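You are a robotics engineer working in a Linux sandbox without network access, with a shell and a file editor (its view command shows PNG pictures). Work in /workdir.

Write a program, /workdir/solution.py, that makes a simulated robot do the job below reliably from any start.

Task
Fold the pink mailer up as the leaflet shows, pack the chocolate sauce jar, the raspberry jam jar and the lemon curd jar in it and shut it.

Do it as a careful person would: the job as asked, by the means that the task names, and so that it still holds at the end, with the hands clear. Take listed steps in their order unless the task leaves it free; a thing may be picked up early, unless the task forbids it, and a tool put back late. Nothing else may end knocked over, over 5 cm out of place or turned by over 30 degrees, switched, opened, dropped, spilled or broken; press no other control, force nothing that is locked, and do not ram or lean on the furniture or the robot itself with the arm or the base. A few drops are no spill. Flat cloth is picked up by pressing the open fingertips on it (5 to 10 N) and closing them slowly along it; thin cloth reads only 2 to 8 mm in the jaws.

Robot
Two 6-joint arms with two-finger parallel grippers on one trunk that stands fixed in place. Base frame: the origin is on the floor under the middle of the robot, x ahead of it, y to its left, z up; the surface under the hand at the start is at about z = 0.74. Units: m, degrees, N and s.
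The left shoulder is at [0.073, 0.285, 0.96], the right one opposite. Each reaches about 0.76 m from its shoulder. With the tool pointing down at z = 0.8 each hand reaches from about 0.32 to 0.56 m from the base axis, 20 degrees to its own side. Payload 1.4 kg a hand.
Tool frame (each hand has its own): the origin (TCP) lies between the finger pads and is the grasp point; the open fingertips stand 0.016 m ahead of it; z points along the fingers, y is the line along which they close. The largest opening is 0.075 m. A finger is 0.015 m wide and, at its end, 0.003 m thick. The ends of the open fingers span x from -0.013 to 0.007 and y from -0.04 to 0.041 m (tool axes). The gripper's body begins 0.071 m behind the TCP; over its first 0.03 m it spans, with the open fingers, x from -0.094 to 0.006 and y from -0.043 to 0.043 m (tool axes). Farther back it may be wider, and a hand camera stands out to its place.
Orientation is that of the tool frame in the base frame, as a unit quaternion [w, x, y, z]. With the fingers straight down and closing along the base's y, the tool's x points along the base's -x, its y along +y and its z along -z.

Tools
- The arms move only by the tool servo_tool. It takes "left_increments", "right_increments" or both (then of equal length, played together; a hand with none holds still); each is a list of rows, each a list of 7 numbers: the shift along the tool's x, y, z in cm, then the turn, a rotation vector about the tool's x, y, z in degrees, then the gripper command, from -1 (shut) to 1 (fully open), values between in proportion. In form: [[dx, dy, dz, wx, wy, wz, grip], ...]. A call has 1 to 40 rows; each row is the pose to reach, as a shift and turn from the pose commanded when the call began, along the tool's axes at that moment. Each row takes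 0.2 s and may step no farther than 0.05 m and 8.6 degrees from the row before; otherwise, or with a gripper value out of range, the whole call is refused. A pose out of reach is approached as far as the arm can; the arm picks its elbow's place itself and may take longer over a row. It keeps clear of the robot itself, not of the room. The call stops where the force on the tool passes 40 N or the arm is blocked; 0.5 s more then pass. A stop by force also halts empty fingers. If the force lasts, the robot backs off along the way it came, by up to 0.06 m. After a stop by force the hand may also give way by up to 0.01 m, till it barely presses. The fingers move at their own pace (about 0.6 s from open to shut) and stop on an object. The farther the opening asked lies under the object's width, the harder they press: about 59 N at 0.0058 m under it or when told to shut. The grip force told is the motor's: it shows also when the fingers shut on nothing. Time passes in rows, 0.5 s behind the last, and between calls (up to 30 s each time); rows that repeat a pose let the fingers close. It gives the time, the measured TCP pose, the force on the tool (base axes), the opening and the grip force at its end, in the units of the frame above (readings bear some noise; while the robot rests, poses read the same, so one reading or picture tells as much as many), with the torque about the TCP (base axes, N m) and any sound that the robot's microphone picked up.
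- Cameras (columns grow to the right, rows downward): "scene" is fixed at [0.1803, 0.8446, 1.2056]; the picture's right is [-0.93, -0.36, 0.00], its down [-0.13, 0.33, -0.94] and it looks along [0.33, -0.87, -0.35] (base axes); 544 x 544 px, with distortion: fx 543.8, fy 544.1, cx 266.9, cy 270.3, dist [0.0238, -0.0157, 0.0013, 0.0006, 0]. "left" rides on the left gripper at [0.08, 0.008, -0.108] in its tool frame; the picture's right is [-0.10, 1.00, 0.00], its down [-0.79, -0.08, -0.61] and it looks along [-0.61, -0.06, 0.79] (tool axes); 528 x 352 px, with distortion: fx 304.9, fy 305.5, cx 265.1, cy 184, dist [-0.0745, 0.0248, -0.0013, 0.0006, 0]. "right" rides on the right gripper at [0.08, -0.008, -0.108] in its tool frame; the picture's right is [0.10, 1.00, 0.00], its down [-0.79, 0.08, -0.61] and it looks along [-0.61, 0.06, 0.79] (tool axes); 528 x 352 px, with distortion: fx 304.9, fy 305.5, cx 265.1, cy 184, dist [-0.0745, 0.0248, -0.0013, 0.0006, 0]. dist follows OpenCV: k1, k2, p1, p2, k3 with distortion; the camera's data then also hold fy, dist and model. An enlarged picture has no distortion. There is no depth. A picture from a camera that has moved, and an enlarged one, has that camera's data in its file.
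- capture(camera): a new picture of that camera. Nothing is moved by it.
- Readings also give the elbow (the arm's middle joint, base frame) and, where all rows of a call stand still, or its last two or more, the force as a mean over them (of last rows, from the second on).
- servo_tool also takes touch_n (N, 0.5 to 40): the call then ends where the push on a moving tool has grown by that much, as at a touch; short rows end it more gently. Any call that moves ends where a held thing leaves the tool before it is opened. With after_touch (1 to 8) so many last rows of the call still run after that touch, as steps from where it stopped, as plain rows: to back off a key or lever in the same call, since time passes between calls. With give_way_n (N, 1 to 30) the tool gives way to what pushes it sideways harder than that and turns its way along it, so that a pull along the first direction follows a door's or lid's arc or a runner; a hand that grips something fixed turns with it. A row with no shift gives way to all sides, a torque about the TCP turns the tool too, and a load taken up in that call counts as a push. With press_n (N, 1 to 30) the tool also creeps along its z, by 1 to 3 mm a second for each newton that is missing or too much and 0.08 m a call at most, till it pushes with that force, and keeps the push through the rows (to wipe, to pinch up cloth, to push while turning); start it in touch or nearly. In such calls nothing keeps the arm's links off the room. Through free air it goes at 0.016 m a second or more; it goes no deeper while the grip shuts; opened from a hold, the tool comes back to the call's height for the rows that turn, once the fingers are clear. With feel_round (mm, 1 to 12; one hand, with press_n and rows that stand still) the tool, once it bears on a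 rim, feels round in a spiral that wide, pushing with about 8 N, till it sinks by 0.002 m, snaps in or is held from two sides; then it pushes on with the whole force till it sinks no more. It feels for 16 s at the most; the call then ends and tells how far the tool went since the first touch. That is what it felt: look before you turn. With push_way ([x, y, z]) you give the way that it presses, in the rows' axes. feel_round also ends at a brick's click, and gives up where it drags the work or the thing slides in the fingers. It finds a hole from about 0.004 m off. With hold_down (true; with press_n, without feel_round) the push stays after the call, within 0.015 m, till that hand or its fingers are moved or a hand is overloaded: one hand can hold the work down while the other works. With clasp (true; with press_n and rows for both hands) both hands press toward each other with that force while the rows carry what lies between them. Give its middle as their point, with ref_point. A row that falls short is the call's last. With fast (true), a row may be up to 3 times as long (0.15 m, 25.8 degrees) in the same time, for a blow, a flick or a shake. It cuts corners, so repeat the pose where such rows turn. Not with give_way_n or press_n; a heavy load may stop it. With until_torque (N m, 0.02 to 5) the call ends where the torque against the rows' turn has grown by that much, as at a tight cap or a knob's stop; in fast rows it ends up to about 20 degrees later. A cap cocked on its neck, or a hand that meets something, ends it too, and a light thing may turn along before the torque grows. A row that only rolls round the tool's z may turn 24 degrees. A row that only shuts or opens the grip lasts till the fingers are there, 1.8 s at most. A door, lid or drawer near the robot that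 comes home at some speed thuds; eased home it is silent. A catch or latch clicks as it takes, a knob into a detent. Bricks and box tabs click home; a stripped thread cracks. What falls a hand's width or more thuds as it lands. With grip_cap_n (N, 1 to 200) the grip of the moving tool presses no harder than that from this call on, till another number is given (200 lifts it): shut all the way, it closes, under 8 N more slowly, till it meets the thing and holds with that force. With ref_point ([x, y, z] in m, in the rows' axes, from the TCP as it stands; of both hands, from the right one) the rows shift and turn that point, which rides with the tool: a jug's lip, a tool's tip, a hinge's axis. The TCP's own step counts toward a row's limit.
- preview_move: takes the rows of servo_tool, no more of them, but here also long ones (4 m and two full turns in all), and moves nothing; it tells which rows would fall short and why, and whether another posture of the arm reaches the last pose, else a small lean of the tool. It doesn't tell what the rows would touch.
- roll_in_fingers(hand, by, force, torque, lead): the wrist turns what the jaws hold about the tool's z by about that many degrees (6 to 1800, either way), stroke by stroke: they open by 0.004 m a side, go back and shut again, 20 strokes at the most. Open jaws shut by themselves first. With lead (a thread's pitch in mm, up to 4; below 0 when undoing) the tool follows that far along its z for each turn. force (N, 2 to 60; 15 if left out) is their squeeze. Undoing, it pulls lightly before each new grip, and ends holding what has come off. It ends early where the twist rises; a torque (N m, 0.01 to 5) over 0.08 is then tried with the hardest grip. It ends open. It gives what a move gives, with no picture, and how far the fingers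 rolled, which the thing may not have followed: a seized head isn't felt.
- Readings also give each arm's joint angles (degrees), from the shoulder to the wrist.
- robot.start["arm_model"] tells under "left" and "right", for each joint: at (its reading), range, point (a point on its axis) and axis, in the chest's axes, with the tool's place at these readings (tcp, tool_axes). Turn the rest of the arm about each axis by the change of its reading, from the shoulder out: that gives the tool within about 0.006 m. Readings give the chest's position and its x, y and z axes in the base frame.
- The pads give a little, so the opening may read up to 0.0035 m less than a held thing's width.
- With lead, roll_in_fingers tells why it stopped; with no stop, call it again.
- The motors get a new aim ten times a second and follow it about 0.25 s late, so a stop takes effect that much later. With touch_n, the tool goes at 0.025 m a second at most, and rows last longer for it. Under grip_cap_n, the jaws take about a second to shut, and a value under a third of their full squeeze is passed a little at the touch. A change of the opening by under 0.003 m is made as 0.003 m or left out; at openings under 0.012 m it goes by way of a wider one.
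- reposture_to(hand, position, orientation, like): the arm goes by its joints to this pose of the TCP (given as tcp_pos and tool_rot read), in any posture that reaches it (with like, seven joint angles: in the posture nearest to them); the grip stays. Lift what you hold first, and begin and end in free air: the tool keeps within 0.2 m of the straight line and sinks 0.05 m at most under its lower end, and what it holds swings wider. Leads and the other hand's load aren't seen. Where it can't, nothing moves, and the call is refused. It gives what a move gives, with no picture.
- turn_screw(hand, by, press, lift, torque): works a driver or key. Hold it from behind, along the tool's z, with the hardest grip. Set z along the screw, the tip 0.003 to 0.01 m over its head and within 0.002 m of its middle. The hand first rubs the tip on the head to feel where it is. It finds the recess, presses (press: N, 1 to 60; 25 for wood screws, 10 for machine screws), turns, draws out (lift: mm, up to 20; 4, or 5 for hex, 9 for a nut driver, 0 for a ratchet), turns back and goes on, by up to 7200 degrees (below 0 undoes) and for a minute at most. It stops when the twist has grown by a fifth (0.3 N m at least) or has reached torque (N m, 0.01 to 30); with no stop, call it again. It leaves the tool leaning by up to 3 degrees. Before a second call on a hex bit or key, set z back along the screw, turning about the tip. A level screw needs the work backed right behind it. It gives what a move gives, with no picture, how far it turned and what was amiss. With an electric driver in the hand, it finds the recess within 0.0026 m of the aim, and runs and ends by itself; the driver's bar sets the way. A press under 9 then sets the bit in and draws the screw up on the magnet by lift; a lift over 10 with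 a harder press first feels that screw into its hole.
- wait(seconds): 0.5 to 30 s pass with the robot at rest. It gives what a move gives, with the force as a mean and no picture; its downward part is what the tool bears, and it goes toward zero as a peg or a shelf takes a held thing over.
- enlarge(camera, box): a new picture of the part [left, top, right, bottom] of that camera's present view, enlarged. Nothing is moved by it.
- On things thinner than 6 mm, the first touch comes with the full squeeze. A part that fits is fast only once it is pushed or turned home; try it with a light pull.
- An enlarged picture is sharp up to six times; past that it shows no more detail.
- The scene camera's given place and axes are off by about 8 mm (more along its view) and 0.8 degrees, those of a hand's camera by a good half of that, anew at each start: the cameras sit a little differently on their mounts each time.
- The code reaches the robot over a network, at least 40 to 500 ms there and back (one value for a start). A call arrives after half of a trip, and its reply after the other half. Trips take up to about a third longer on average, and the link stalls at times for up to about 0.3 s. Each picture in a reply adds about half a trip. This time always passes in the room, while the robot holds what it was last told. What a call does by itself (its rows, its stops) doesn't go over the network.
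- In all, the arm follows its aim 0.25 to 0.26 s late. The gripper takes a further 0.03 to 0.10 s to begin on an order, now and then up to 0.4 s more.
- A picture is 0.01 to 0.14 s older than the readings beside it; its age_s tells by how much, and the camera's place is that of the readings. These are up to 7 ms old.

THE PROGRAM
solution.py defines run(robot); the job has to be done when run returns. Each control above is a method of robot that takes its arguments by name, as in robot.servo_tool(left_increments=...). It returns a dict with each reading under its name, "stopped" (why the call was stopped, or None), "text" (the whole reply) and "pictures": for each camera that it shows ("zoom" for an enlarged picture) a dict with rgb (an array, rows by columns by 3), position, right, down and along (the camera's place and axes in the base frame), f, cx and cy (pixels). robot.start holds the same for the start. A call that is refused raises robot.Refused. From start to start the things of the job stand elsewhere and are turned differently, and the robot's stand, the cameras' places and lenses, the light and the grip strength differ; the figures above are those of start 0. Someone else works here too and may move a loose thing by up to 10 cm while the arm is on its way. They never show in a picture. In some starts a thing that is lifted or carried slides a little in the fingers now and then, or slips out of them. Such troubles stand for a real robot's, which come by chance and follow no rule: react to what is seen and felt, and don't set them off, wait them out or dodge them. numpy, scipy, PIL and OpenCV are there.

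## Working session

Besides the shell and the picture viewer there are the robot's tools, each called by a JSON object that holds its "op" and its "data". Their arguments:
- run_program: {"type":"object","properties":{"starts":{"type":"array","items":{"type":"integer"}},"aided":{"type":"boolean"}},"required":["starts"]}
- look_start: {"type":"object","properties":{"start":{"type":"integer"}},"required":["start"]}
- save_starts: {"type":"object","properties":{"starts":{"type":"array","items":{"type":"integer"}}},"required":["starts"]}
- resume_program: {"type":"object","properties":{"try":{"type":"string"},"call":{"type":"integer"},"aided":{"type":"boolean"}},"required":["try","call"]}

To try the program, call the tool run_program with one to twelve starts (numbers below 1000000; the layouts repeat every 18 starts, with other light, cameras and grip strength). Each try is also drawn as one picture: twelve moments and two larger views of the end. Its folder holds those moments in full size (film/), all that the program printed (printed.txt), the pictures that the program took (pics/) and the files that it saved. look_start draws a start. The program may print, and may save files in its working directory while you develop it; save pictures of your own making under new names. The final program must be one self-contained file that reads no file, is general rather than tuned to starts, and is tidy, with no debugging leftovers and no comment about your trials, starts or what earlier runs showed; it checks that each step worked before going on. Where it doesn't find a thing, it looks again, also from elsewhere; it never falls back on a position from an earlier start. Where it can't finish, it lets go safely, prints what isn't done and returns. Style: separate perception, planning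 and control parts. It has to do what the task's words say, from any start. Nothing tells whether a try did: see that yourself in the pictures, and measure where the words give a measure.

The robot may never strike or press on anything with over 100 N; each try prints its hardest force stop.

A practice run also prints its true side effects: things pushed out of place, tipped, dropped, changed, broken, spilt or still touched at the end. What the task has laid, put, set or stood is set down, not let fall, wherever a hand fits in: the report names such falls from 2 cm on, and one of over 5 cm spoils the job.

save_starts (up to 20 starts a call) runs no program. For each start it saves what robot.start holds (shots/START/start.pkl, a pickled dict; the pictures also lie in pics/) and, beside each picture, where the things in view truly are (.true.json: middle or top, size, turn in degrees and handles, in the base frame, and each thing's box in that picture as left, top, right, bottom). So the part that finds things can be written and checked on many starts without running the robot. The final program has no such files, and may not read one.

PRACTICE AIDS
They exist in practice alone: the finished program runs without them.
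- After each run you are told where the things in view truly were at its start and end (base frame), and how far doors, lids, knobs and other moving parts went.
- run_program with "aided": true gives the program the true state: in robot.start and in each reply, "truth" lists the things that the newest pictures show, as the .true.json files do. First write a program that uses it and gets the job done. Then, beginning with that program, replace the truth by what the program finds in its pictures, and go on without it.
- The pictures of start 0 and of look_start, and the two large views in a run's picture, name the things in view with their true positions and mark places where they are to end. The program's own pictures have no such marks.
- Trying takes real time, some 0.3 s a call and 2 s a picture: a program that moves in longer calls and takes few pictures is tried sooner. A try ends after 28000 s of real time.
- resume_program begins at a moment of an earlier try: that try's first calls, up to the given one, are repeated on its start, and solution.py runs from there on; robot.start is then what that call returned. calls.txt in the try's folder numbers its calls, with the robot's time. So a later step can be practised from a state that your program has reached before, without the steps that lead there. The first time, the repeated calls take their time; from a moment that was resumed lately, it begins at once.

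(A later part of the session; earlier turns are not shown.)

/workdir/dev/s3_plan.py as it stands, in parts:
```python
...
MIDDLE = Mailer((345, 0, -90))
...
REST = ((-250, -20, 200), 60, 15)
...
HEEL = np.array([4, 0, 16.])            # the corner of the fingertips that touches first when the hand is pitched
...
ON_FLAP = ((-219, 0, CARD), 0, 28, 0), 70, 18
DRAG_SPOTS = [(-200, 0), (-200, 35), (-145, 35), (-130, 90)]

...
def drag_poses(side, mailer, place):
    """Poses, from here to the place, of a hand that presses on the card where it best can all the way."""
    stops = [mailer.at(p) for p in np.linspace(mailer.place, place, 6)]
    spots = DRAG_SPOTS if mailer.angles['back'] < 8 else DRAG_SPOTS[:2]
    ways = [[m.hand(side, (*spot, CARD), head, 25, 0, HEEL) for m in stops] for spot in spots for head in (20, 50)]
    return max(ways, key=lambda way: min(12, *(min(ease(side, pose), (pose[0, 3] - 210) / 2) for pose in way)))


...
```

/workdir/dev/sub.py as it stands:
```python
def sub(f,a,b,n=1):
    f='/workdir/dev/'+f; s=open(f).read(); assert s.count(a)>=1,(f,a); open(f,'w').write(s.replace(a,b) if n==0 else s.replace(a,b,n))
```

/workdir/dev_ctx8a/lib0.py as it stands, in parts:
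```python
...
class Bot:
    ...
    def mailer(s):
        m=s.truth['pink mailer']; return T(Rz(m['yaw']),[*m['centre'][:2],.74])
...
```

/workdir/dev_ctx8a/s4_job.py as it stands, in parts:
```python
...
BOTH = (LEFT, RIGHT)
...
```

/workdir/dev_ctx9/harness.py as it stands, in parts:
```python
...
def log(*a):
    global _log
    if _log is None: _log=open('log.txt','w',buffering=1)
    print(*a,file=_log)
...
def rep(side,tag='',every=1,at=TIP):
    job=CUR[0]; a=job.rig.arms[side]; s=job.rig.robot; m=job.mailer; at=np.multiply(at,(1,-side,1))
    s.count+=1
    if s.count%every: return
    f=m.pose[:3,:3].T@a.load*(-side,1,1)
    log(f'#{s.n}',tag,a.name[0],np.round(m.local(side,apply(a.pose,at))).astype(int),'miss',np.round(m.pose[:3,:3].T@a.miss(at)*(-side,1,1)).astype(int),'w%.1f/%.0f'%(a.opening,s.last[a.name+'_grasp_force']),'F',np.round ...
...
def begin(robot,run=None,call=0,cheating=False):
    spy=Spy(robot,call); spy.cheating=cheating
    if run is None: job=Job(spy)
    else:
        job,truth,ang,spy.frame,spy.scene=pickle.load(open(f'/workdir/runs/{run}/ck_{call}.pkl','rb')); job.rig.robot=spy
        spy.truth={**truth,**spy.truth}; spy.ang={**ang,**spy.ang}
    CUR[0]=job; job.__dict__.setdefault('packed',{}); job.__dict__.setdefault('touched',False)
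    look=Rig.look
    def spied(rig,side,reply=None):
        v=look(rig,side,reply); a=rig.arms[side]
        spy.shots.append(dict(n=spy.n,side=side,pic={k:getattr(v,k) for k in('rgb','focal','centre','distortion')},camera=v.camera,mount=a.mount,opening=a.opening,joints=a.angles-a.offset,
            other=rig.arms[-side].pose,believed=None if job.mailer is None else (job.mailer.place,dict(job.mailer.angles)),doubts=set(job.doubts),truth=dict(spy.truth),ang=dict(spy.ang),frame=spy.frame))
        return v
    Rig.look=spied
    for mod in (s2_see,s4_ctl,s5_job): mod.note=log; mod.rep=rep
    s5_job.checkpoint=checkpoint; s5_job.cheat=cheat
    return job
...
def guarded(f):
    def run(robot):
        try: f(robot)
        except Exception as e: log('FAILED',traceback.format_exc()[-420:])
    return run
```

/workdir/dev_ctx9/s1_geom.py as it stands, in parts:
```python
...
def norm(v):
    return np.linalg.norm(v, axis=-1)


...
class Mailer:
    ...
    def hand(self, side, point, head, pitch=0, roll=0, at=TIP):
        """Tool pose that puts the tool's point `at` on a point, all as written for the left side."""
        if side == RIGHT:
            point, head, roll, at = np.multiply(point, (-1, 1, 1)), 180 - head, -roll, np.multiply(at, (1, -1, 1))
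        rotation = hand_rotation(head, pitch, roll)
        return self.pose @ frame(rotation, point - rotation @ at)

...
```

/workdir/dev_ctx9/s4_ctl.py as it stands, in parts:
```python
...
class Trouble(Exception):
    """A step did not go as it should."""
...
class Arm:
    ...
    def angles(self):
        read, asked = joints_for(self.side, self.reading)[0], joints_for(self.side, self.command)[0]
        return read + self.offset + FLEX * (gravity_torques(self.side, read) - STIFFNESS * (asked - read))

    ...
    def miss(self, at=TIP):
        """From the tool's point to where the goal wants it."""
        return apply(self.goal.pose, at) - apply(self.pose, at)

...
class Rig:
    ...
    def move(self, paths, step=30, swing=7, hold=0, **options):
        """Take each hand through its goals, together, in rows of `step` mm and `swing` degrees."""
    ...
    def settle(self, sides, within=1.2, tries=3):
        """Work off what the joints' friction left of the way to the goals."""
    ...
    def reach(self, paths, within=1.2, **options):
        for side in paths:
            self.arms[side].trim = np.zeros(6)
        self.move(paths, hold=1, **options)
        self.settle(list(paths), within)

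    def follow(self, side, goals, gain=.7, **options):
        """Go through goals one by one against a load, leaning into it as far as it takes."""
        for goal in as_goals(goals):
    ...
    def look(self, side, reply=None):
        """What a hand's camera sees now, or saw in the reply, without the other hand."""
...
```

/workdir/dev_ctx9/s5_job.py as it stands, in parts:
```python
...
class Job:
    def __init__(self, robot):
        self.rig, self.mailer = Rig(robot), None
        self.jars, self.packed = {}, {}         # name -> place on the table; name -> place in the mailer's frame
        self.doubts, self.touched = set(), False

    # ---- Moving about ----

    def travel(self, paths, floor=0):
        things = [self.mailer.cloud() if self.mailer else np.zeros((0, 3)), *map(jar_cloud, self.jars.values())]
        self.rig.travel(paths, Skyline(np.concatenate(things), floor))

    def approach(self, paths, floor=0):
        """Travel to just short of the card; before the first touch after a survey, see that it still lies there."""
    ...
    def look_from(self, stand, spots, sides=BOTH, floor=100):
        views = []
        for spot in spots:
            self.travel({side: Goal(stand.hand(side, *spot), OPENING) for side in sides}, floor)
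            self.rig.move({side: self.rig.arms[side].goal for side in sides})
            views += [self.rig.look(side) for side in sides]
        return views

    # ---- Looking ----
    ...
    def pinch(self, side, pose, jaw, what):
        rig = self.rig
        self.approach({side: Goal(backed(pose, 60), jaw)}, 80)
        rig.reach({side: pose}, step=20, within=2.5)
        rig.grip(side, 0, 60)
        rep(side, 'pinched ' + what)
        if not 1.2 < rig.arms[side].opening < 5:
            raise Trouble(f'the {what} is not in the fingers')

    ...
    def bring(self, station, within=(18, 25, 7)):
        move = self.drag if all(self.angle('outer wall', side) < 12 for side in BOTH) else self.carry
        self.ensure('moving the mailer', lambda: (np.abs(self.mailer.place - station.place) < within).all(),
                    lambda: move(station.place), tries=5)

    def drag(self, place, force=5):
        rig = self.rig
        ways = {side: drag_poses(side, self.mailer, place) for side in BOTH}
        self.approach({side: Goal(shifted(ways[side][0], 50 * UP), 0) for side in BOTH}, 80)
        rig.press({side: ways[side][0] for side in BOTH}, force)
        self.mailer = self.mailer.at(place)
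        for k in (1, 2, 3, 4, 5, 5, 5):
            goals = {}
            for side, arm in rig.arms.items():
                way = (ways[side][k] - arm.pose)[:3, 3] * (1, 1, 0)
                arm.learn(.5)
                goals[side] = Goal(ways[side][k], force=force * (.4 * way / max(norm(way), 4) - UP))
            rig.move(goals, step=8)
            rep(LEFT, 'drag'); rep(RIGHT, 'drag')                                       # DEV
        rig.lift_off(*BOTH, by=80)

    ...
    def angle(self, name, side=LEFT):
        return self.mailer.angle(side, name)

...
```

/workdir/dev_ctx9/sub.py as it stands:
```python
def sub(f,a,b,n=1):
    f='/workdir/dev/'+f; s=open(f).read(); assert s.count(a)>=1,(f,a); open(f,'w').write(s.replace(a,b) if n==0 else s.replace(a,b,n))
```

```bash
cd /workdir && cat runs/060_start10/log.txt | cut -c1-200; echo; cat runs/060_start17/log.txt | cut -c1-200 | grep -v drag
```

```text
calibration [2.7 2.2 1.8 2.4 1.9 2.4 2.6 2.4 2.3 2.3 1.9 2.8] [ 250.8 -118.3  -97.1]
calibration [2.7 2.1 1.7 2.4 1.9 2.4 2.6 2.3 2.2 2.3 1.9 2.8] [ 250.8 -118.2  -97.1]
frame offset [-6.2  5.8  0.9]
   jar raspberry jam jar 0.67 [385. 130.]
   jar chocolate sauce jar 0.53 [ 480. -520.]
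   jar lemon curd jar 0.69 [ 623. -229.]
== CK 51 calibrated t=79.1 (251 -118 -97) 
   error [ 0. -0.  0.] 
   jars rasp [385. 130.] choc [ 480. -520.] lemo [ 623. -229.] | true rasp [387.9 125.1] t0 choc [ 477.4 -520.6] t0 lemo [ 622.7 -231.2] t0
-- making room 0
   jar raspberry jam jar 0.45 [386. 126.]
#56 took raspberry jam jar l [-259  104   23] miss [0 0 1] w42.6/26 F [0 0 0] (251 -118 -97) 
#60 set raspberry jam jar l [-446  -49   24] miss [0 3 0] w42.6/26 F [ 0 -1  4] (251 -118 -97) 
   jar raspberry jam jar 0.57 [260. 333.]
   jar chocolate sauce jar 0.50 [ 480. -520.]
   jar lemon curd jar 0.69 [ 623. -230.]
== CK 70 making room t=109.5 (251 -118 -97) 
   error [ 0. -0.  0.] 
   jars choc [ 480. -520.] lemo [ 623. -230.] rasp [260. 333.] | true rasp [262.6 331.1] t0 choc [ 477.4 -520.6] t0 lemo [ 622.7 -231.2] t0
   survey 0.95 0.99
-- lifting the front wall 0
-- moving the mailer 0
   glance 0.95 0.98 2698 [-0.  -1.1  0.1]
#87 drag l [ -80 -105    5] miss [-5  6  0] w0.0/41 F [ 3 -3  8] (261 -110 -100) 
#87 drag r [-203   90    4] miss [8 0 0] w0.0/40 F [-4 -2 11] (261 -110 -100) 
#88 drag l [-110  -79    4] miss [-5  5  0] w0.0/41 F [ 3 -2  6] (278 -97 -103) 
#88 drag r [-189   94    4] miss [10 -2  0] w0.0/40 F [-5 -1 11] (278 -97 -103) 
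#89 drag l [-146  -50    4] miss [3 1 1] w0.0/42 F [ 1 -1  6] (299 -79 -106) 
#89 drag r [-168   97    5] miss [ 5 -4  0] w0.0/40 F [-3  0  8] (299 -79 -106) 
#90 drag l [-175  -25    3] miss [4 1 2] w0.0/42 F [ 2 -4  5] (315 -62 -109) 
#90 drag r [-147   96    5] miss [ 2 -3  0] w0.0/40 F [-5  0  9] (315 -62 -109) 
#91 drag l [-199   -1    3] miss [2 2 2] w0.0/41 F [ 1 -3  4] (329 -48 -112) 
#91 drag r [-128   93    5] miss [1 0 0] w0.0/40 F [-5 -1 11] (329 -48 -112) 
#92 drag l [-197    1    3] miss [0 0 2] w0.0/41 F [ 0 -1  6] (329 -47 -112) 
#92 drag r [-127   94    5] miss [ 0 -1  0] w0.0/41 F [-2 -1 11] (329 -47 -112) 
#93 drag l [-199    1    3] miss [3 0 2] w0.0/42 F [0 0 5] (329 -47 -112) 
#93 drag r [-127   94    5] miss [-1 -1  0] w0.0/40 F [-4  1 13] (329 -47 -112) 
   survey 0.95 0.99
== CK 103 moving the mailer t=157.5 (329 -47 -112) 
   error [-1.4  0.4  0. ] 
-- moving the mailer 1
   glance 0.96 0.99 3082 [ 0.2 -0.8  0.1]
#112 drag l [-169  -42    3] miss [-4  9  1] w0.0/34 F [ 1 -2  4] (329 -47 -112) 
#112 drag r [-162   40    5] miss [ 2 -1  0] w0.0/42 F [-4 -2 14] (329 -47 -112) 
#113 drag l [-178  -28    4] miss [-1  3  1] w0.0/34 F [ 1 -3  4] (332 -47 -113) 
#113 drag r [-161   40    5] miss [ 6 -2  0] w0.0/42 F [-6 -1 14] (332 -47 -113) 
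#114 drag l [-186  -16    3] miss [1 0 2] w0.0/34 F [ 1 -5  4] (335 -44 -114) 
#114 drag r [-158   40    5] miss [ 8 -2  0] w0.0/42 F [-7  0 14] (335 -44 -114) 
#115 drag l [-194   -3    3] miss [ 3 -5  2] w0.0/34 F [ 2 -5  5] (341 -40 -115) 
#115 drag r [-153   40    5] miss [ 7 -3  0] w0.0/42 F [-8  0 17] (341 -40 -115) 
#116 drag l [-201    7    3] miss [ 4 -6  2] w0.0/34 F [ 2 -4  3] (345 -37 -116) 
#116 drag r [-149   40    4] miss [ 8 -3  0] w0.0/42 F [-10  -3  20] (345 -37 -116) 
#117 drag l [-196    4    3] miss [ 0 -3  1] w0.0/34 F [-2  3  4] (345 -37 -116) 
#117 drag r [-150   40    4] miss [ 8 -4  0] w0.0/43 F [-9  0 19] (345 -37 -116) 
#118 drag l [-198    1    3] miss [1 0 1] w0.0/34 F [0 3 3] (345 -37 -116) 
#118 drag r [-150   40    4] miss [ 8 -4  0] w0.0/42 F [-10   0  19] (345 -37 -116) 
   survey 0.95 1.00
== CK 128 moving the mailer t=193.6 (345 -37 -116) 
   error [-1.2  0.7  0.2] 
-- moving the mailer 2
   glance 0.96 0.99 3079 [ 0.1 -0.7  0. ]
#138 drag l [-186  -20    4] miss [-1  5  1] w0.0/42 F [1 0 6] (345 -37 -116) 
#138 drag r [-147   40    6] miss [-1 -1 -1] w0.0/43 F [2 0 6] (345 -37 -116) 
#139 drag l [-188  -17    3] miss [-2  5  2] w0.0/42 F [ 1 -3  6] (346 -37 -117) 
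#139 drag r [-146   39    6] miss [ 0 -1 -1] w0.0/44 F [0 1 7] (346 -37 -117) 
#140 drag l [-193   -8    3] miss [0 1 2] w0.0/42 F [ 0 -4  3] (348 -37 -117) 
#140 drag r [-146   39    5] miss [ 1 -1 -1] w0.0/43 F [-3  1 11] (348 -37 -117) 
#141 drag l [-195   -3    3] miss [1 0 2] w0.0/42 F [ 0 -2  2] (349 -37 -118) 
#141 drag r [-146   39    5] miss [ 3 -2  0] w0.0/43 F [-5  1 12] (349 -37 -118) 
#142 drag l [-198    3    3] miss [ 1 -2  1] w0.0/42 F [ 1 -1  3] (351 -35 -118) 
#142 drag r [-145   38    5] miss [ 3 -2  0] w0.0/43 F [-7  0 13] (351 -35 -118) 
#143 drag l [-198    4    3] miss [ 1 -3  1] w0.0/42 F [0 2 2] (351 -35 -118) 
#143 drag r [-145   38    5] miss [ 3 -2  0] w0.0/43 F [-5  0 13] (351 -35 -118) 
#144 drag l [-197    4    3] miss [ 1 -3  2] w0.0/42 F [-1  3  4] (351 -35 -118) 
#144 drag r [-145   38    5] miss [ 3 -2  0] w0.0/43 F [-6  1 14] (351 -35 -118) 
   survey 0.95 1.00
== CK 154 moving the mailer t=229.2 (351 -35 -118) 
   error [-1.4  1.   0.4] 
   glance 0.62 0.97 912 [-1.6  2.2 -0.3]
#158  > right hand OOR: row 1 (row 1: the arm would meet the other arm; short by 0.016 m and 0.0 degrees)
#160  > right hand OOR: row 1 (row 1: the arm would meet the other arm; short by 0.021 m and 0.0 degrees)
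#162  > right hand OOR: row 1 (row 1: the arm would meet the other arm; short by 0.019 m and 0.0 degrees)
#164  > right hand OOR: row 1 (row 1: the arm would meet the other arm; short by 0.018 m and 0.0 degrees)
#166  > right hand OOR: row 3 (row 3: the arm would meet the other arm; short by 0.006 m and 0.0 degrees)
#168  > right hand OOR: row 2 (row 2: the arm would meet the other arm; short by 0.014 m and 1.0 degrees)
#170  > right hand OOR: row 1 (row 1: the arm would meet the other arm; short by 0.016 m and 1.0 degrees)
#171 closed r [ 19 -53  92] miss [  9   2 -88] w69.1/0 F [-1  1 -1] (351 -35 -118) 
#172 STOP stopped in row 7 (right hand): the force on the tool passed its limit at 45 N (the readings are from after the stop); the commanded pose is now the measured one
TROUBLE stopped in row 7 (right hand): the force on the tool passed its limit at 45 N (the readings are from after the stop); the commanded pose is now the measured one
   survey 0.95 1.00
== CK 184 lifting the front wall t=265.5 (353 -36 -118) 
   error [-0.5  2.   0.5] 
-- lifting the front wall 1
   glance 0.63 0.97 910 [-1.5  3.8 -0.3]
#188  > right hand OOR: row 1 (row 1: the arm would meet the other arm; short by 0.017 m and 0.0 degrees)
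#190  > right hand OOR: row 1 (row 1: the arm would meet the other arm; short by 0.019 m and 0.0 degrees)
#192  > right hand OOR: row 1 (row 1: the arm would meet the other arm; short by 0.02 m and 0.0 degrees)
#194 STOP stopped in row 5 (right hand): the force on the tool passed its limit at 40 N (the readings are from after the stop); the commanded pose is now the measured one
TROUBLE stopped in row 5 (right hand): the force on the tool passed its limit at 40 N (the readings are from after the stop); the commanded pose is now the measured one
   survey 0.95 1.00
== CK 206 lifting the front wall t=294.8 (353 -36 -118) 
   error [-1.1  1.4  0.4] 
-- lifting the front wall 2
   glance 0.61 0.97 937 [-1.2  2.6 -0.2]
#210  > right hand OOR: row 1 (row 1: the arm would meet the other arm; short by 0.016 m and 0.0 degrees)
#212  > right hand OOR: row 1 (row 1: the arm would meet the other arm; short by 0.016 m and 0.0 degrees)
#214  > right hand OOR: row 1 (row 1: the arm would meet the other arm; short by 0.021 m and 0.0 degrees)
#216  > right hand OOR: row 1 (row 1: the arm would meet the other arm; short by 0.019 m and 0.0 degrees)
#218  > right hand OOR: row 6 (row 6: the arm would meet the other arm; short by 0.007 m and 0.0 degrees)
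#220 STOP stopped in row 15 (right hand): the force on the tool passed its limit at 43 N (the readings are from after the stop); the commanded pose is now the measured one
TROUBLE stopped in row 15 (right hand): the force on the tool passed its limit at 43 N (the readings are from after the stop); the commanded pose is now the measured one
   survey 0.95 1.00
== CK 232 lifting the front wall t=330.2 (353 -36 -118) 
   error [-0.8  1.4  0.4] 
FAILED heckpoint(job,'end')
                   ~~~~~~~~~~~~~^^
  File "/workdir/dev/s5_job.py", line 531, in fold_tray
    self.ensure('lifting the front wall', lambda: self.angle('front') > 45, self.flip_front)
    ~~~~~~~~~~~^^^^^^^^^^^^^^^^^^^^^^^^^^^^^^^^^^^^^^^^^^^^^^^^^^^^^^^^^^^^^^^^^^^^^^^^^^^^^
  File "/workdir/dev/s5_job.py", line 509, in ensure
    raise Unfinished(what)
s5_job.Unfinished: lifting the front wall


calibration [2.5 1.9 2.3 2.9 2.  2.7 1.8 2.1 2.5 2.2 1.7 1.7] [290.9  -7.7 -60.5]
calibration [2.5 1.9 2.3 2.9 2.  2.7 1.8 2.  2.5 2.2 1.7 1.7] [290.9  -7.6 -60.5]
frame offset [-2.1 -4.6 -1.5]
   jar raspberry jam jar 0.63 [476. 459.]
   jar chocolate sauce jar 0.52 [ 559. -277.]
   jar lemon curd jar 0.67 [ 480. -243.]
== CK 51 calibrated t=83.2 (291 -8 -61) 
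   error [ 0. -0.  0.] 
   jars rasp [476. 459.] choc [ 559. -277.] lemo [ 480. -243.] | true rasp [481.5 457.4] t0 choc [ 564.9 -273.1] t0 lemo [ 480.7 -240.8] t0
-- making room 0
   jar chocolate sauce jar 0.44 [ 563. -274.]
#57 took chocolate sauce jar r [-366  105   23] miss [0 0 1] w42.5/27 F [-1  0  0] (291 -8 -61) 
#64 set chocolate sauce jar r [-360  -38   24] miss [-3  4  0] w42.5/28 F [1 0 3] (291 -8 -61) 
   jar raspberry jam jar 0.63 [474. 460.]
   jar chocolate sauce jar 0.51 [ 435. -340.]
   jar lemon curd jar 0.68 [ 480. -240.]
== CK 74 making room t=117.1 (291 -8 -61) 
   error [ 0. -0.  0.] 
   jars rasp [474. 460.] lemo [ 480. -240.] choc [ 435. -340.] | true rasp [481.5 457.4] t0 choc [ 438.1 -338.7] t0 lemo [ 480.7 -240.8] t0
-- making room 1
   jar lemon curd jar 0.57 [ 480. -241.]
#79 took lemon curd jar r [-296   50   24] miss [0 0 0] w42.5/28 F [-1  0  1] (291 -8 -61) 
#83 set lemon curd jar r [-268 -180   26] miss [-3  3 -2] w42.5/27 F [ 1 -1  7] (291 -8 -61) 
   jar raspberry jam jar 0.63 [475. 460.]
   jar chocolate sauce jar 0.51 [ 435. -341.]
   jar lemon curd jar 0.68 [ 268. -329.]
== CK 93 making room t=148.9 (291 -8 -61) 
   error [ 0. -0.  0.] 
   jars rasp [475. 460.] choc [ 435. -341.] lemo [ 268. -329.] | true rasp [481.5 457.4] t0 choc [ 438.1 -338.7] t0 lemo [ 269.4 -326.2] t0
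   survey 0.96 0.99
-- lifting the front wall 0
-- moving the mailer 0
   glance 0.95 0.99 3560 [0.5 0.4 0. ]
   survey 0.96 0.99
== CK 124 moving the mailer t=200.2 (321 -24 -104) 
   error [-1.6 -0.1  0.2] 
-- moving the mailer 1
   glance 0.97 0.99 3075 [-0.4 -0.2 -0.1]
   survey 0.96 0.99
== CK 148 moving the mailer t=237.6 (341 -27 -113) 
   error [-1.5 -0.4 -0.3] 
-- moving the mailer 2
   glance 0.97 0.99 3081 [ 0.1 -0.1 -0.1]
   survey 0.96 0.99
== CK 174 moving the mailer t=274.3 (349 -30 -118) 
   error [-1.4 -0.1  0.2] 
   glance 0.62 0.97 880 [ 0.5  1.8 -0.3]
#178  > right hand OOR: row 1 (row 1: the arm would meet the other arm; short by 0.014 m and 0.0 degrees)
#180  > right hand OOR: row 1 (row 1: the arm would meet the other arm; short by 0.019 m and 0.0 degrees)
#182  > right hand OOR: row 1 (row 1: the arm would meet the other arm; short by 0.018 m and 0.0 degrees)
#184  > right hand OOR: row 1 (row 1: the arm would meet the other arm; short by 0.017 m and 0.0 degrees)
#186  > right hand OOR: row 3 (row 3: the arm would meet the other arm; short by 0.004 m and 0.0 degrees)
#188 STOP stopped in row 16 (right hand): the force on the tool passed its limit at 43 N (the readings are from after the stop); the commanded pose is now the measured one
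TROUBLE stopped in row 16 (right hand): the force on the tool passed its limit at 43 N (the readings are from after the stop); the commanded pose is now the measured one
   survey 0.96 0.99
== CK 200 lifting the front wall t=309.9 (349 -30 -118) 
   error [-0.6  0.7  0.2] 
-- lifting the front wall 1
#201  > right hand OOR: row 9 (row 9: the arm would meet the other arm; short by 0.004 m and 0.0 degrees)
   glance 0.63 0.97 891 [-0.3  2.2 -0.2]
#205  > right hand OOR: row 1 (row 1: the arm would meet the other arm; short by 0.015 m and 0.0 degrees)
#207  > right hand OOR: row 1 (row 1: the arm would meet the other arm; short by 0.02 m and 0.0 degrees)
#209  > right hand OOR: row 1 (row 1: the arm would meet the other arm; short by 0.02 m and 0.0 degrees)
#211  > right hand OOR: row 1 (row 1: the arm would meet the other arm; short by 0.019 m and 0.0 degrees)
#213  > right hand OOR: row 3 (row 3: the arm would meet the other arm; short by 0.004 m and 0.0 degrees)
#215  > right hand OOR: row 2 (row 2: the arm would meet the other arm; short by 0.011 m and 1.0 degrees)
#217  > right hand OOR: row 1 (row 1: the arm would meet the other arm; short by 0.016 m and 1.0 degrees)
#218 closed r [ 17 -53  86] miss [ 12   3 -82] w70.9/0 F [ 0  0 -1] (349 -30 -118) 
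#219  > right hand OOR: row 1 (row 1: the arm would meet the other arm; short by 0.013 m and 1.0 degrees)
#220 rolled r [ 12 -67  80] miss [ 16   8 -65] w43.9/0 F [ 1 -1 -1] (349 -30 -118) 
#222 STOP stopped in row 5 (right hand): the force on the tool passed its limit at 44 N (the readings are from after the stop); the commanded pose is now the measured one
TROUBLE stopped in row 5 (right hand): the force on the tool passed its limit at 44 N (the readings are from after the stop); the commanded pose is now the measured one
   survey 0.96 0.99
== CK 234 lifting the front wall t=354.0 (349 -30 -118) 
   error [-0.7  0.8  0.2] 
-- lifting the front wall 2
#235  > right hand OOR: row 9 (row 9: the arm would meet the other arm; short by 0.005 m and 0.0 degrees)
   glance 0.63 0.97 903 [-0.5  2.2 -0.2]
#239  > right hand OOR: row 1 (row 1: the arm would meet the other arm; short by 0.015 m and 0.0 degrees)
#241  > right hand OOR: row 1 (row 1: the arm would meet the other arm; short by 0.02 m and 0.0 degrees)
#243  > right hand OOR: row 1 (row 1: the arm would meet the other arm; short by 0.017 m and 0.0 degrees)
#245  > right hand OOR: row 1 (row 1: the arm would meet the other arm; short by 0.022 m and 0.0 degrees)
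#247  > right hand OOR: row 3 (row 3: the arm would meet the other arm; short by 0.007 m and 0.0 degrees)
#249  > right hand OOR: row 2 (row 2: the arm would meet the other arm; short by 0.011 m and 1.0 degrees)
#251  > right hand OOR: row 1 (row 1: the arm would meet the other arm; short by 0.018 m and 1.0 degrees)
#252 closed r [ 19 -53  88] miss [ 10   3 -84] w69.8/0 F [1 0 0] (349 -30 -118) 
#253  > right hand OOR: row 1 (row 1: the arm would meet the other arm; short by 0.016 m and 1.0 degrees)
#254 rolled r [ 14 -68  83] miss [ 15   9 -67] w42.8/0 F [ 0  0 -1] (349 -30 -118) 
#256 STOP stopped in row 4 (right hand): the force on the tool passed its limit at 42 N (the readings are from after the stop); the commanded pose is now the measured one
TROUBLE stopped in row 4 (right hand): the force on the tool passed its limit at 42 N (the readings are from after the stop); the commanded pose is now the measured one
   survey 0.96 0.99
== CK 268 lifting the front wall t=397.9 (349 -30 -118) 
   error [-0.9  0.6  0.3] 
FAILED heckpoint(job,'end')
                   ~~~~~~~~~~~~~^^
  File "/workdir/dev/s5_job.py", line 531, in fold_tray
    self.ensure('lifting the front wall', lambda: self.angle('front') > 45, self.flip_front)
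    ~~~~~~~~~~~^^^^^^^^^^^^^^^^^^^^^^^^^^^^^^^^^^^^^^^^^^^^^^^^^^^^^^^^^^^^^^^^^^^^^^^^^^^^^
  File "/workdir/dev/s5_job.py", line 509, in ensure
    raise Unfinished(what)
s5_job.Unfinished: lifting the front wall
```

```bash
cd /workdir && cat > /tmp/e.py <<'EOF'
import sys; sys.path.insert(0,'/workdir/dev')
from sub import sub
sub('s5_job.py',"""        self.doubts, self.touched = set(), False

    # ---- Moving about ----

    def travel(self, paths, floor=0):
        things =""","""        self.doubts, self.touched = set(), False
        self.onlookers = set()

    # ---- Moving about ----

    def travel(self, paths, floor=0):
        \"\"\"Go over everything on the table; a hand that has only been looking gets out of the way.\"\"\"
        paths, self.onlookers = {side: MIDDLE.hand(side, *REST) for side in self.onlookers} | paths, set()
        things =""")
sub('s5_job.py',"""            views += [self.rig.look(side) for side in sides]
        return views""","""            views += [self.rig.look(side) for side in sides]
        self.onlookers = set(sides)
        return views""")
sub('s4_ctl.py',"""        self.settle(list(paths), within)
""","""        self.settle(list(paths), within)
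        if any(norm(self.arms[side].miss()) > 15 for side in paths):
            raise Trouble('a hand did not get to its place')
""")
sub('s3_plan.py',"""    \"\"\"Poses, from here to the place, of a hand that presses on the card where it best can all the way.\"\"\"
    stops = [mailer.at(p) for p in np.linspace(mailer.place, place, 6)]
""","""    \"\"\"Poses, from here to the place, of a hand that presses on the card where it best can, and creeps on it.\"\"\"
    stops = [mailer.at(mailer.place + share * (place - mailer.place)) for share in np.linspace(-DRAG_CREEP, 1 + DRAG_CREEP, 6)]
""")
sub('s3_plan.py',"DRAG_SPOTS = [(-200, 0), (-200, 35), (-145, 35), (-130, 90)]","DRAG_SPOTS, DRAG_CREEP = [(-200, 0), (-195, 25), (-145, 30), (-126, 86)], .12")
sub('s5_job.py',"""        for k in (1, 2, 3, 4, 5, 5, 5):""","""        for k in (1, 2, 3, 4, 5, 5):""")
sub('s5_job.py',"""            rig.move(goals, step=8)
            rep(LEFT, 'drag'); rep(RIGHT, 'drag')                                       # DEV
""","""            rig.move(goals, step=12)
""")
sub('harness.py',"job.__dict__.setdefault('touched',False)","job.__dict__.setdefault('touched',False); job.__dict__.setdefault('onlookers',set(BOTH))")
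sub('harness.py',"log('FAILED',traceback.format_exc()[-420:])","log('FAILED',repr(e) if isinstance(e,Unfinished) else traceback.format_exc()[-700:])")
EOF
python3 /tmp/e.py; python3 dev/dry.py 10 | tail -22; python3 dev/dry.py 0 1 2 3 4 5 6 7 8 9 10 11 12 13 14 15 16 17 | grep -v pack
```

```text
10 260,330* 477,-530 627,-243
moving the mailer                  jar 85 cf 21 gd  42 leaf  56 y  349 | jar195 cf 23 gd  16 leaf 190 y -374 gap (213, 'finger', 'finger') rows 98
lifting the front wall: the front wall would not lift
lifting the front wall             jar142 cf 31 gd  65 leaf 254 y  346 | jar191 cf 31 gd  19 leaf 195 y -368 gap (124, 'hand', 'hand') rows 184
folding the front wall             jar142 cf 31 gd  65 leaf 254 y  346 | jar157 cf 12 gd   5 leaf  71 y -368 gap (138, 'hand', 'hand') rows 86
folding the back wall              jar 84 cf 14 gd  62 leaf  78 y  373 | jar 33 cf 19 gd  17 leaf 156 y -380 gap (104, 'link', 'hand') rows 285
moving the mailer                  jar 35 cf 30 gd  51 leaf 155 y  405 | jar200 cf 14 gd -14 leaf 171 y -368 gap (213, 'finger', 'finger') rows 88
folding the right ears             jar  6 cf 21 gd  53 leaf 162 y  452 | jar 88 cf 19 gd  19 leaf 132 y -338 gap (179, 'hand', 'hand') rows 201
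folding the left ears              jar 10 cf  9 gd  19 leaf  36 y  399 | jar200 cf 33 gd  55 leaf 191 y -368 gap (188, 'hand', 'hand') rows 206
raising the left outer wall        jar 18 cf 30 gd  44 leaf 164 y  489 | jar261 cf 33 gd  55 leaf 259 y -303 gap (107, 'finger', 'hand') rows 125
raising the right outer wall       jar 77 cf 30 gd  53 leaf 257 y  393 | jar169 cf 31 gd  44 leaf 213 y -392 gap (104, 'hand', 'finger') rows 124
locking the right inner wall       jar 50 cf 17 gd  63 leaf 184 y  393 | jar191 cf 22 gd  12 leaf 204 y -382 gap (56, 'cam', 'hand') rows 281
locking the left inner wall        jar 49 cf 26 gd  11 leaf 191 y  477 | jar261 cf 33 gd  54 leaf 255 y -303 gap (58, 'hand', 'hand') rows 246
opening the lid                    jar135 cf 30 gd  59 leaf 145 y  393 | jar261 cf 33 gd  55 leaf 255 y -303 gap (83, 'hand', 'hand') rows 105
packing the raspberry jam jar      jar344 cf 11 gd  39 leaf 169 y  480 | jar250 cf 11 gd  63 leaf 259 y -349 gap (86, 'hand', 'hand') rows 148
packing the lemon curd jar         jar655 cf 30 gd  63 leaf 259 y  393 | jar237 cf 12 gd  63 leaf 151 y -303 gap (86, 'hand', 'hand') rows 131
packing the chocolate sauce jar    jar 99 cf 30 gd  63 leaf 259 y  393 | jar 99 cf 33 gd  63 leaf 171 y -557 gap (86, 'hand', 'hand') rows 144
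folding the left wing              jar 99 cf 21 gd  63 leaf  95 y  393 | jar 99 cf 18 gd  63 leaf 182 y -303 gap (56, 'hand', 'hand') rows 117
folding the right wing             jar 99 cf 16 gd  63 leaf 197 y  393 | jar 99 cf 27 gd  63 leaf 139 y -338 gap (57, 'hand', 'hand') rows 117
folding the tuck                   jar 99 cf 15 gd  63 leaf 197 y  393 | jar 99 cf 31 gd  63 leaf 259 y -338 gap (213, 'finger', 'finger') rows 88
shutting the lid                   jar 99 cf 19 gd  31 leaf 188 y  393 | jar 99 cf  8 gd  63 leaf  35 y -338 gap (56, 'hand', 'fore') rows 165
571
0 450,380* 418,-403 380,-340*      jar  0 cf 11 gd  65 leaf  76 y  440 | jar  0 cf 10 gd  55 leaf 193 y -390 gap (213, 'finger', 'finger') rows 252
1 444,390 440,-340* 270,-330*      jar 95 cf  3 gd  19 leaf  19 y  349 | jar  0 cf  7 gd  37 leaf  80 y -400 gap (151, 'hand', 'hand') rows 273
2 470,410* 450,-340* 270,-330*     jar  0 cf 11 gd  63 leaf  74 y  486 | jar  0 cf 11 gd  50 leaf  51 y -400 gap (213, 'finger', 'finger') rows 337
3 566,319 420,-330* 668,-158       jar 48 cf 11 gd  65 leaf  68 y  349 | jar  0 cf 11 gd  54 leaf 200 y -390 gap (213, 'finger', 'finger') rows 168
4 450,380* 440,-340* 639,-221      jar  0 cf  4 gd   4 leaf  20 y  440 | jar  0 cf 11 gd  54 leaf 156 y -400 gap (150, 'hand', 'hand') rows 247
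5 260,330* 270,-330* 363,-368      jar  0 cf 11 gd  19 leaf  34 y  480 | jar  0 cf 11 gd  32 leaf  91 y -397 gap (152, 'hand', 'hand') rows 271
6 450,380* 478,-391 460,-320*      jar  0 cf  3 gd  41 leaf  17 y  440 | jar  0 cf 11 gd  53 leaf 173 y -390 gap (150, 'hand', 'hand') rows 260
7 260,330* 440,-340* 260,-340*     jar  0 cf 11 gd  27 leaf  66 y  480 | jar  0 cf 11 gd  46 leaf 191 y -406 gap (213, 'finger', 'finger') rows 339
8 532,355 420,-330* 270,-330*      jar 65 cf 11 gd  52 leaf  63 y  389 | jar  0 cf  8 gd  41 leaf 110 y -390 gap (213, 'finger', 'finger') rows 266
9 450,380* 420,-330* 270,-330*     jar  0 cf 11 gd  65 leaf  68 y  440 | jar  0 cf 11 gd  55 leaf 157 y -397 gap (213, 'finger', 'finger') rows 328
10 260,330* 477,-530 627,-243      jar  0 cf 11 gd  39 leaf  62 y  480 | jar195 cf 11 gd  16 leaf 192 y -374 gap (213, 'finger', 'finger') rows 183
11 450,380* 420,-330* 270,-330*    jar  0 cf 11 gd  33 leaf  56 y  440 | jar  0 cf 11 gd  39 leaf  95 y -397 gap (213, 'finger', 'finger') rows 331
12 450,380* 270,-340* 480,-340*    jar  0 cf 11 gd  38 leaf  58 y  440 | jar  0 cf 11 gd  32 leaf 136 y -406 gap (175, 'hand', 'hand') rows 329
13 450,380* 370,-360 270,-330*     jar  0 cf 11 gd  65 leaf  40 y  440 | jar  0 cf 11 gd  42 leaf 173 y -397 gap (213, 'finger', 'finger') rows 262
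14 500,390* 583,-331 440,-340*     jar  0 cf 11 gd  65 leaf  38 y  450 | jar  0 cf 11 gd  52 leaf 117 y -400 gap (213, 'finger', 'finger') rows 242
15 450,380* 450,-340* 496,-522     jar  0 cf 11 gd  24 leaf  32 y  440 | jar  0 cf 11 gd  46 leaf 196 y -400 gap (153, 'hand', 'hand') rows 236
16 450,380* 397,-354 260,-340*     jar  0 cf  4 gd  17 leaf  15 y  440 | jar  0 cf 11 gd  46 leaf 149 y -406 gap (150, 'hand', 'hand') rows 259
17 471,467 440,-340* 270,-330*     jar209 cf  0 gd -24 leaf  17 y  349 | jar  0 cf 11 gd  50 leaf 117 y -400 gap (150, 'hand', 'hand') rows 262
```

```bash
cd /workdir && cat > /tmp/e.py <<'EOF'
import sys; sys.path.insert(0,'/workdir/dev')
from sub import sub
sub('s5_job.py',"move = self.drag if all(self.angle('outer wall', side) < 12 for side in BOTH) else self.carry","move = self.carry if self.angle('front') > 60 else self.drag")
sub('s3_plan.py',"""    spots = DRAG_SPOTS if mailer.angles['back'] < 8 else DRAG_SPOTS[:2]
    ways = [[m.hand(side, (*spot, CARD), head, 25, 0, HEEL) for m in stops] for spot in spots for head in (20, 50)]
""","""    ways = [[m.hand(side, (*spot, CARD), head, pitch, 0, HEEL) for m in stops]
            for spot in DRAG_SPOTS for head, pitch in ((20, 25), (50, 25), (20, 10), (70, 10))]
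""")
EOF
python3 /tmp/e.py; python3 dev/dry.py 10 | sed -n 6,8p; python3 dev/dry.py 1 4 6 16 17 | grep -v pack
```

```text
folding the front wall             jar142 cf 31 gd  65 leaf 254 y  346 | jar157 cf 12 gd   5 leaf  71 y -368 gap (138, 'hand', 'hand') rows 86
folding the back wall              jar 84 cf 14 gd  62 leaf  78 y  373 | jar 33 cf 19 gd  17 leaf 156 y -380 gap (104, 'link', 'hand') rows 285
moving the mailer                  jar135 cf 30 gd  63 leaf 259 y  393 | jar246 cf 33 gd  15 leaf 259 y -368 gap (186, 'hand', 'hand') rows 72
1 444,390 440,-340* 270,-330*      jar 95 cf  0 gd  19 leaf  19 y  349 | jar  0 cf  7 gd  16 leaf 117 y -400 gap (149, 'hand', 'hand') rows 270
4 450,380* 440,-340* 639,-221      jar  0 cf  4 gd   4 leaf  20 y  440 | jar  0 cf 11 gd  24 leaf 190 y -400 gap (136, 'hand', 'hand') rows 247
6 450,380* 478,-391 460,-320*      jar  0 cf  3 gd  41 leaf  17 y  440 | jar  0 cf 11 gd  23 leaf 193 y -390 gap (135, 'hand', 'hand') rows 260
16 450,380* 397,-354 260,-340*     jar  0 cf  2 gd  17 leaf  15 y  440 | jar  0 cf 11 gd  21 leaf 185 y -406 gap (137, 'hand', 'hand') rows 260
17 471,467 440,-340* 270,-330*     jar235 cf  0 gd   3 leaf  38 y  349 | jar  0 cf 11 gd  21 leaf 149 y -400 gap (121, 'hand', 'hand') rows 260
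```

```bash
cd /workdir && cat > /tmp/e.py <<'EOF'
import sys; sys.path.insert(0,'/workdir/dev')
from sub import sub
sub('s5_job.py',"""        rig = self.rig
        ways = {side: drag_poses""","""        rig, way = self.rig, place - self.mailer.place
        place = self.mailer.place + way / np.ceil((norm(way[:2]) + 3.5 * abs(way[2])) / 200)
        ways = {side: drag_poses""")
sub('s5_job.py',"lambda: move(station.place), tries=5)","lambda: move(station.place), tries=6)")
EOF
python3 /tmp/e.py;  python3 dev/dry.py 1 4 6 16 17 | grep -v pack
```

```text
1 444,390 440,-340* 270,-330*      jar 53 cf 11 gd  35 leaf  67 y  377 | jar  0 cf  7 gd  26 leaf 130 y -400 gap (213, 'finger', 'finger') rows 354
4 450,380* 440,-340* 639,-221      jar  0 cf 11 gd  21 leaf  66 y  440 | jar  0 cf 11 gd  20 leaf 197 y -400 gap (213, 'finger', 'finger') rows 320
6 450,380* 478,-391 460,-320*      jar  0 cf 11 gd  23 leaf  62 y  440 | jar  0 cf 11 gd  25 leaf 199 y -390 gap (207, 'hand', 'hand') rows 333
16 450,380* 397,-354 260,-340*     jar  0 cf 11 gd  33 leaf  58 y  440 | jar  0 cf 11 gd  25 leaf 200 y -406 gap (202, 'hand', 'hand') rows 344
17 471,467 440,-340* 270,-330*     jar145 cf 11 gd  17 leaf  64 y  349 | jar  0 cf 11 gd  28 leaf 179 y -400 gap (212, 'hand', 'hand') rows 346
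```

{"op": "run_program", "data": {"starts": [10,17], "aided": true}}

```text
start 10: the program ran to its end; ended at 655 s after 413 calls; force stops 0; side effects: none; picture: runs/061_start10/film.png
truly, at the start (base frame, m): pink mailer middle [0.257, -0.124, 0.741], turned -98.0 degrees; chocolate sauce jar middle [0.477, -0.53, 0.759], turned -128.0 degrees; pink mailer inside top [0.261, -0.124, 0.743], turned -98.0 degrees; raspberry jam jar middle [0.398, 0.117, 0.759], turned 70.0 degrees; lemon curd jar middle [0.627, -0.243, 0.759], turned 54.0 degrees; pink mailer left outer wall middle [0.277, 0.01, 0.741], turned to -0.0 degrees (shut 90.0, open 0.0); pink mailer left wall top middle [0.282, 0.044, 0.741], turned to 0.0 degrees (shut 90.0, open 0.0); pink mailer right inner wall middle [0.227, -0.326, 0.741], turned to 0.0 degrees (shut 90.0, open 0.0); pink mailer left inner wall middle [0.287, 0.078, 0.741], turned to 0.0 degrees (shut 90.0, open 0.0); pink mailer right wall top middle [0.232, -0.292, 0.741], turned to 0.0 degrees (shut 90.0, open 0.0); pink mailer left back ear middle [0.361, -0.013, 0.741], turned to 0.0 degrees (shut 90.0, open 0.0); pink mailer left front ear middle [0.189, 0.012, 0.741], turned to -0.0 degrees (shut 90.0, open 0.0); pink mailer right outer wall middle [0.237, -0.257, 0.741], turned to -0.0 degrees (shut 90.0, open 0.0); pink mailer right back ear middle [0.324, -0.26, 0.741], turned to 0.0 degrees (shut 90.0, open 0.0); pink mailer right lid wing middle [0.413, -0.264, 0.741], turned to 0.0 degrees (shut 90.0, open 0.0); pink mailer back wall middle [0.344, -0.137, 0.741], turned to -0.0 degrees (shut 90.0, open 0.0)
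truly, at the end (base frame, m): pink mailer middle [0.3, -0.005, 0.741], turned -122.0 degrees; chocolate sauce jar middle [0.477, -0.53, 0.759], turned -128.0 degrees; pink mailer inside top [0.303, -0.007, 0.743], turned -122.0 degrees; raspberry jam jar middle [0.277, 0.323, 0.759], turned -6.0 degrees; lemon curd jar middle [0.627, -0.243, 0.759], turned 54.0 degrees; pink mailer right lid wing middle [0.32, -0.153, 0.854], turned to 0.1 degrees (shut 90.0, open 0.0); pink mailer tuck flap middle [0.402, -0.068, 0.932], turned to 0.1 degrees (shut 90.0, open 0.0); pink mailer lid middle [0.38, -0.054, 0.853], turned to 0.7 degrees (shut 90.0, open 0.0); pink mailer left lid wing middle [0.44, 0.044, 0.854], turned to 0.7 degrees (shut 90.0, open 0.0); pink mailer left front ear middle [0.31, 0.135, 0.77], turned to -0.8 degrees (shut 90.0, open 0.0); pink mailer right back ear middle [0.291, -0.147, 0.77], turned to -1.0 degrees (shut 90.0, open 0.0); pink mailer left inner wall middle [0.407, 0.169, 0.742], turned to 0.2 degrees (shut 90.0, open 0.0); pink mailer left wall top middle [0.389, 0.14, 0.742], turned to -0.2 degrees (shut 90.0, open 0.0); pink mailer left outer wall middle [0.37, 0.11, 0.742], turned to 0.0 degrees (shut 90.0, open 0.0); pink mailer left back ear middle [0.422, 0.066, 0.77], turned to -1.0 degrees (shut 90.0, open 0.0); pink mailer back wall middle [0.357, -0.04, 0.771], turned to 71.0 degrees (shut 90.0, open 0.0)
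truly, parts that move: pink mailer left outer wall turns from 90 (shut) to 0 (open) degrees: -0 at the start, -0 to 2.3 on the way, 0 at the end; pink mailer left wall top turns from 90 (shut) to 0 (open) degrees: 0 at the start, -0.4 to 3.8 on the way, -0.2 at the end; pink mailer right inner wall turns from 90 (shut) to 0 (open) degrees: 0 at the start, 0 to 0 on the way, 0 at the end; pink mailer left inner wall turns from 90 (shut) to 0 (open) degrees: 0 at the start, -0.2 to 3.8 on the way, 0.2 at the end; pink mailer right wall top turns from 90 (shut) to 0 (open) degrees: 0 at the start, 0 to 0.1 on the way, 0.1 at the end; pink mailer left back ear turns from 90 (shut) to 0 (open) degrees: 0 at the start, -5.8 to 0.8 on the way, -1 at the end; pink mailer left front ear turns from 90 (shut) to 0 (open) degrees: -0 at the start, -8.6 to -0 on the way, -0.8 at the end; pink mailer right outer wall turns from 90 (shut) to 0 (open) degrees: -0 at the start, -0 to 0.3 on the way, 0.3 at the end
moving the mailer: a hand did not get to its place
moving the mailer: a hand did not get to its place
moving the mailer: a hand did not get to its place
moving the mailer: a hand did not get to its place
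moving the mailer: a pose was out of reach
moving the mailer: a hand did not get to its place

start 17: the program ran to its end; ended at 1214 s after 699 calls; force stops 0; side effects: none; picture: runs/061_start17/film.png
truly, at the start (base frame, m): pink mailer middle [0.293, -0.003, 0.741], turned -59.0 degrees; chocolate sauce jar middle [0.574, -0.261, 0.759], turned -173.0 degrees; pink mailer inside top [0.296, -0.001, 0.743], turned -59.0 degrees; raspberry jam jar middle [0.471, 0.467, 0.759], turned -145.0 degrees; lemon curd jar middle [0.489, -0.231, 0.759], turned -58.0 degrees; pink mailer left outer wall middle [0.223, 0.113, 0.741], turned to -0.0 degrees (shut 90.0, open 0.0); pink mailer left wall top middle [0.205, 0.143, 0.741], turned to 0.0 degrees (shut 90.0, open 0.0); pink mailer left back ear middle [0.303, 0.149, 0.741], turned to 0.0 degrees (shut 90.0, open 0.0); pink mailer left inner wall middle [0.188, 0.172, 0.741], turned to 0.0 degrees (shut 90.0, open 0.0); pink mailer back wall middle [0.369, 0.043, 0.741], turned to -0.0 degrees (shut 90.0, open 0.0); pink mailer front wall middle [0.218, -0.048, 0.741], turned to 0.0 degrees (shut 90.0, open 0.0); pink mailer left lid wing middle [0.383, 0.186, 0.741], turned to 0.0 degrees (shut 90.0, open 0.0); pink mailer lid middle [0.442, 0.087, 0.741], turned to -0.0 degrees (shut 90.0, open 0.0); pink mailer right outer wall middle [0.362, -0.119, 0.741], turned to -0.0 degrees (shut 90.0, open 0.0); pink mailer right back ear middle [0.432, -0.065, 0.741], turned to 0.0 degrees (shut 90.0, open 0.0); pink mailer right front ear middle [0.283, -0.155, 0.741], turned to -0.0 degrees (shut 90.0, open 0.0)
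truly, at the end (base frame, m): pink mailer middle [0.352, 0.058, 0.741], turned -89.0 degrees; chocolate sauce jar middle [0.45, -0.331, 0.759], turned -173.0 degrees; pink mailer inside top [0.356, 0.058, 0.743], turned -89.0 degrees; raspberry jam jar middle [0.471, 0.467, 0.759], turned -145.0 degrees; lemon curd jar middle [0.284, -0.324, 0.759], turned -173.0 degrees; pink mailer right lid wing middle [0.443, -0.055, 0.855], turned to 0.1 degrees (shut 90.0, open 0.0); pink mailer left lid wing middle [0.438, 0.175, 0.855], turned to 0.6 degrees (shut 90.0, open 0.0); pink mailer left inner wall middle [0.348, 0.245, 0.797], turned to -0.1 degrees (shut 90.0, open 0.0); pink mailer right wall top middle [0.355, -0.084, 0.794], turned to 46.0 degrees (shut 90.0, open 0.0); pink mailer right inner wall middle [0.354, -0.053, 0.806], turned to 66.2 degrees (shut 90.0, open 0.0); pink mailer left wall top middle [0.348, 0.217, 0.779], turned to -0.4 degrees (shut 90.0, open 0.0); pink mailer right outer wall middle [0.354, -0.065, 0.766], turned to 51.6 degrees (shut 90.0, open 0.0); pink mailer right back ear middle [0.394, -0.04, 0.777], turned to 92.2 degrees (shut 90.0, open 0.0); pink mailer left back ear middle [0.39, 0.157, 0.777], turned to 94.0 degrees (shut 90.0, open 0.0); pink mailer left outer wall middle [0.349, 0.188, 0.759], turned to 33.9 degrees (shut 90.0, open 0.0); pink mailer left front ear middle [0.311, 0.158, 0.777], turned to 89.2 degrees (shut 90.0, open 0.0)
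truly, parts that move: pink mailer left outer wall turns from 90 (shut) to 0 (open) degrees: -0 at the start, -0.2 to 90.4 on the way, 33.9 at the end; pink mailer left wall top turns from 90 (shut) to 0 (open) degrees: 0 at the start, -0.5 to 4 on the way, -0.4 at the end; pink mailer left back ear turns from 90 (shut) to 0 (open) degrees: 0 at the start, -10.1 to 172 on the way, 94 at the end; pink mailer left inner wall turns from 90 (shut) to 0 (open) degrees: 0 at the start, -0.3 to 11.6 on the way, -0.1 at the end; pink mailer back wall turns from 90 (shut) to 0 (open) degrees: -0 at the start, -0.2 to 141.5 on the way, 85 at the end; pink mailer front wall turns from 90 (shut) to 0 (open) degrees: 0 at the start, 0 to 142.3 on the way, 77 at the end; pink mailer left lid wing turns from 90 (shut) to 0 (open) degrees: 0 at the start, 0 to 1.1 on the way, 0.6 at the end; pink mailer lid turns from 90 (shut) to 0 (open) degrees: -0 at the start, -0.8 to 9.6 on the way, -0.7 at the end
making room: stopped in row 10 (right hand): the held thing left the tool; the commanded pose is now the measured one
```

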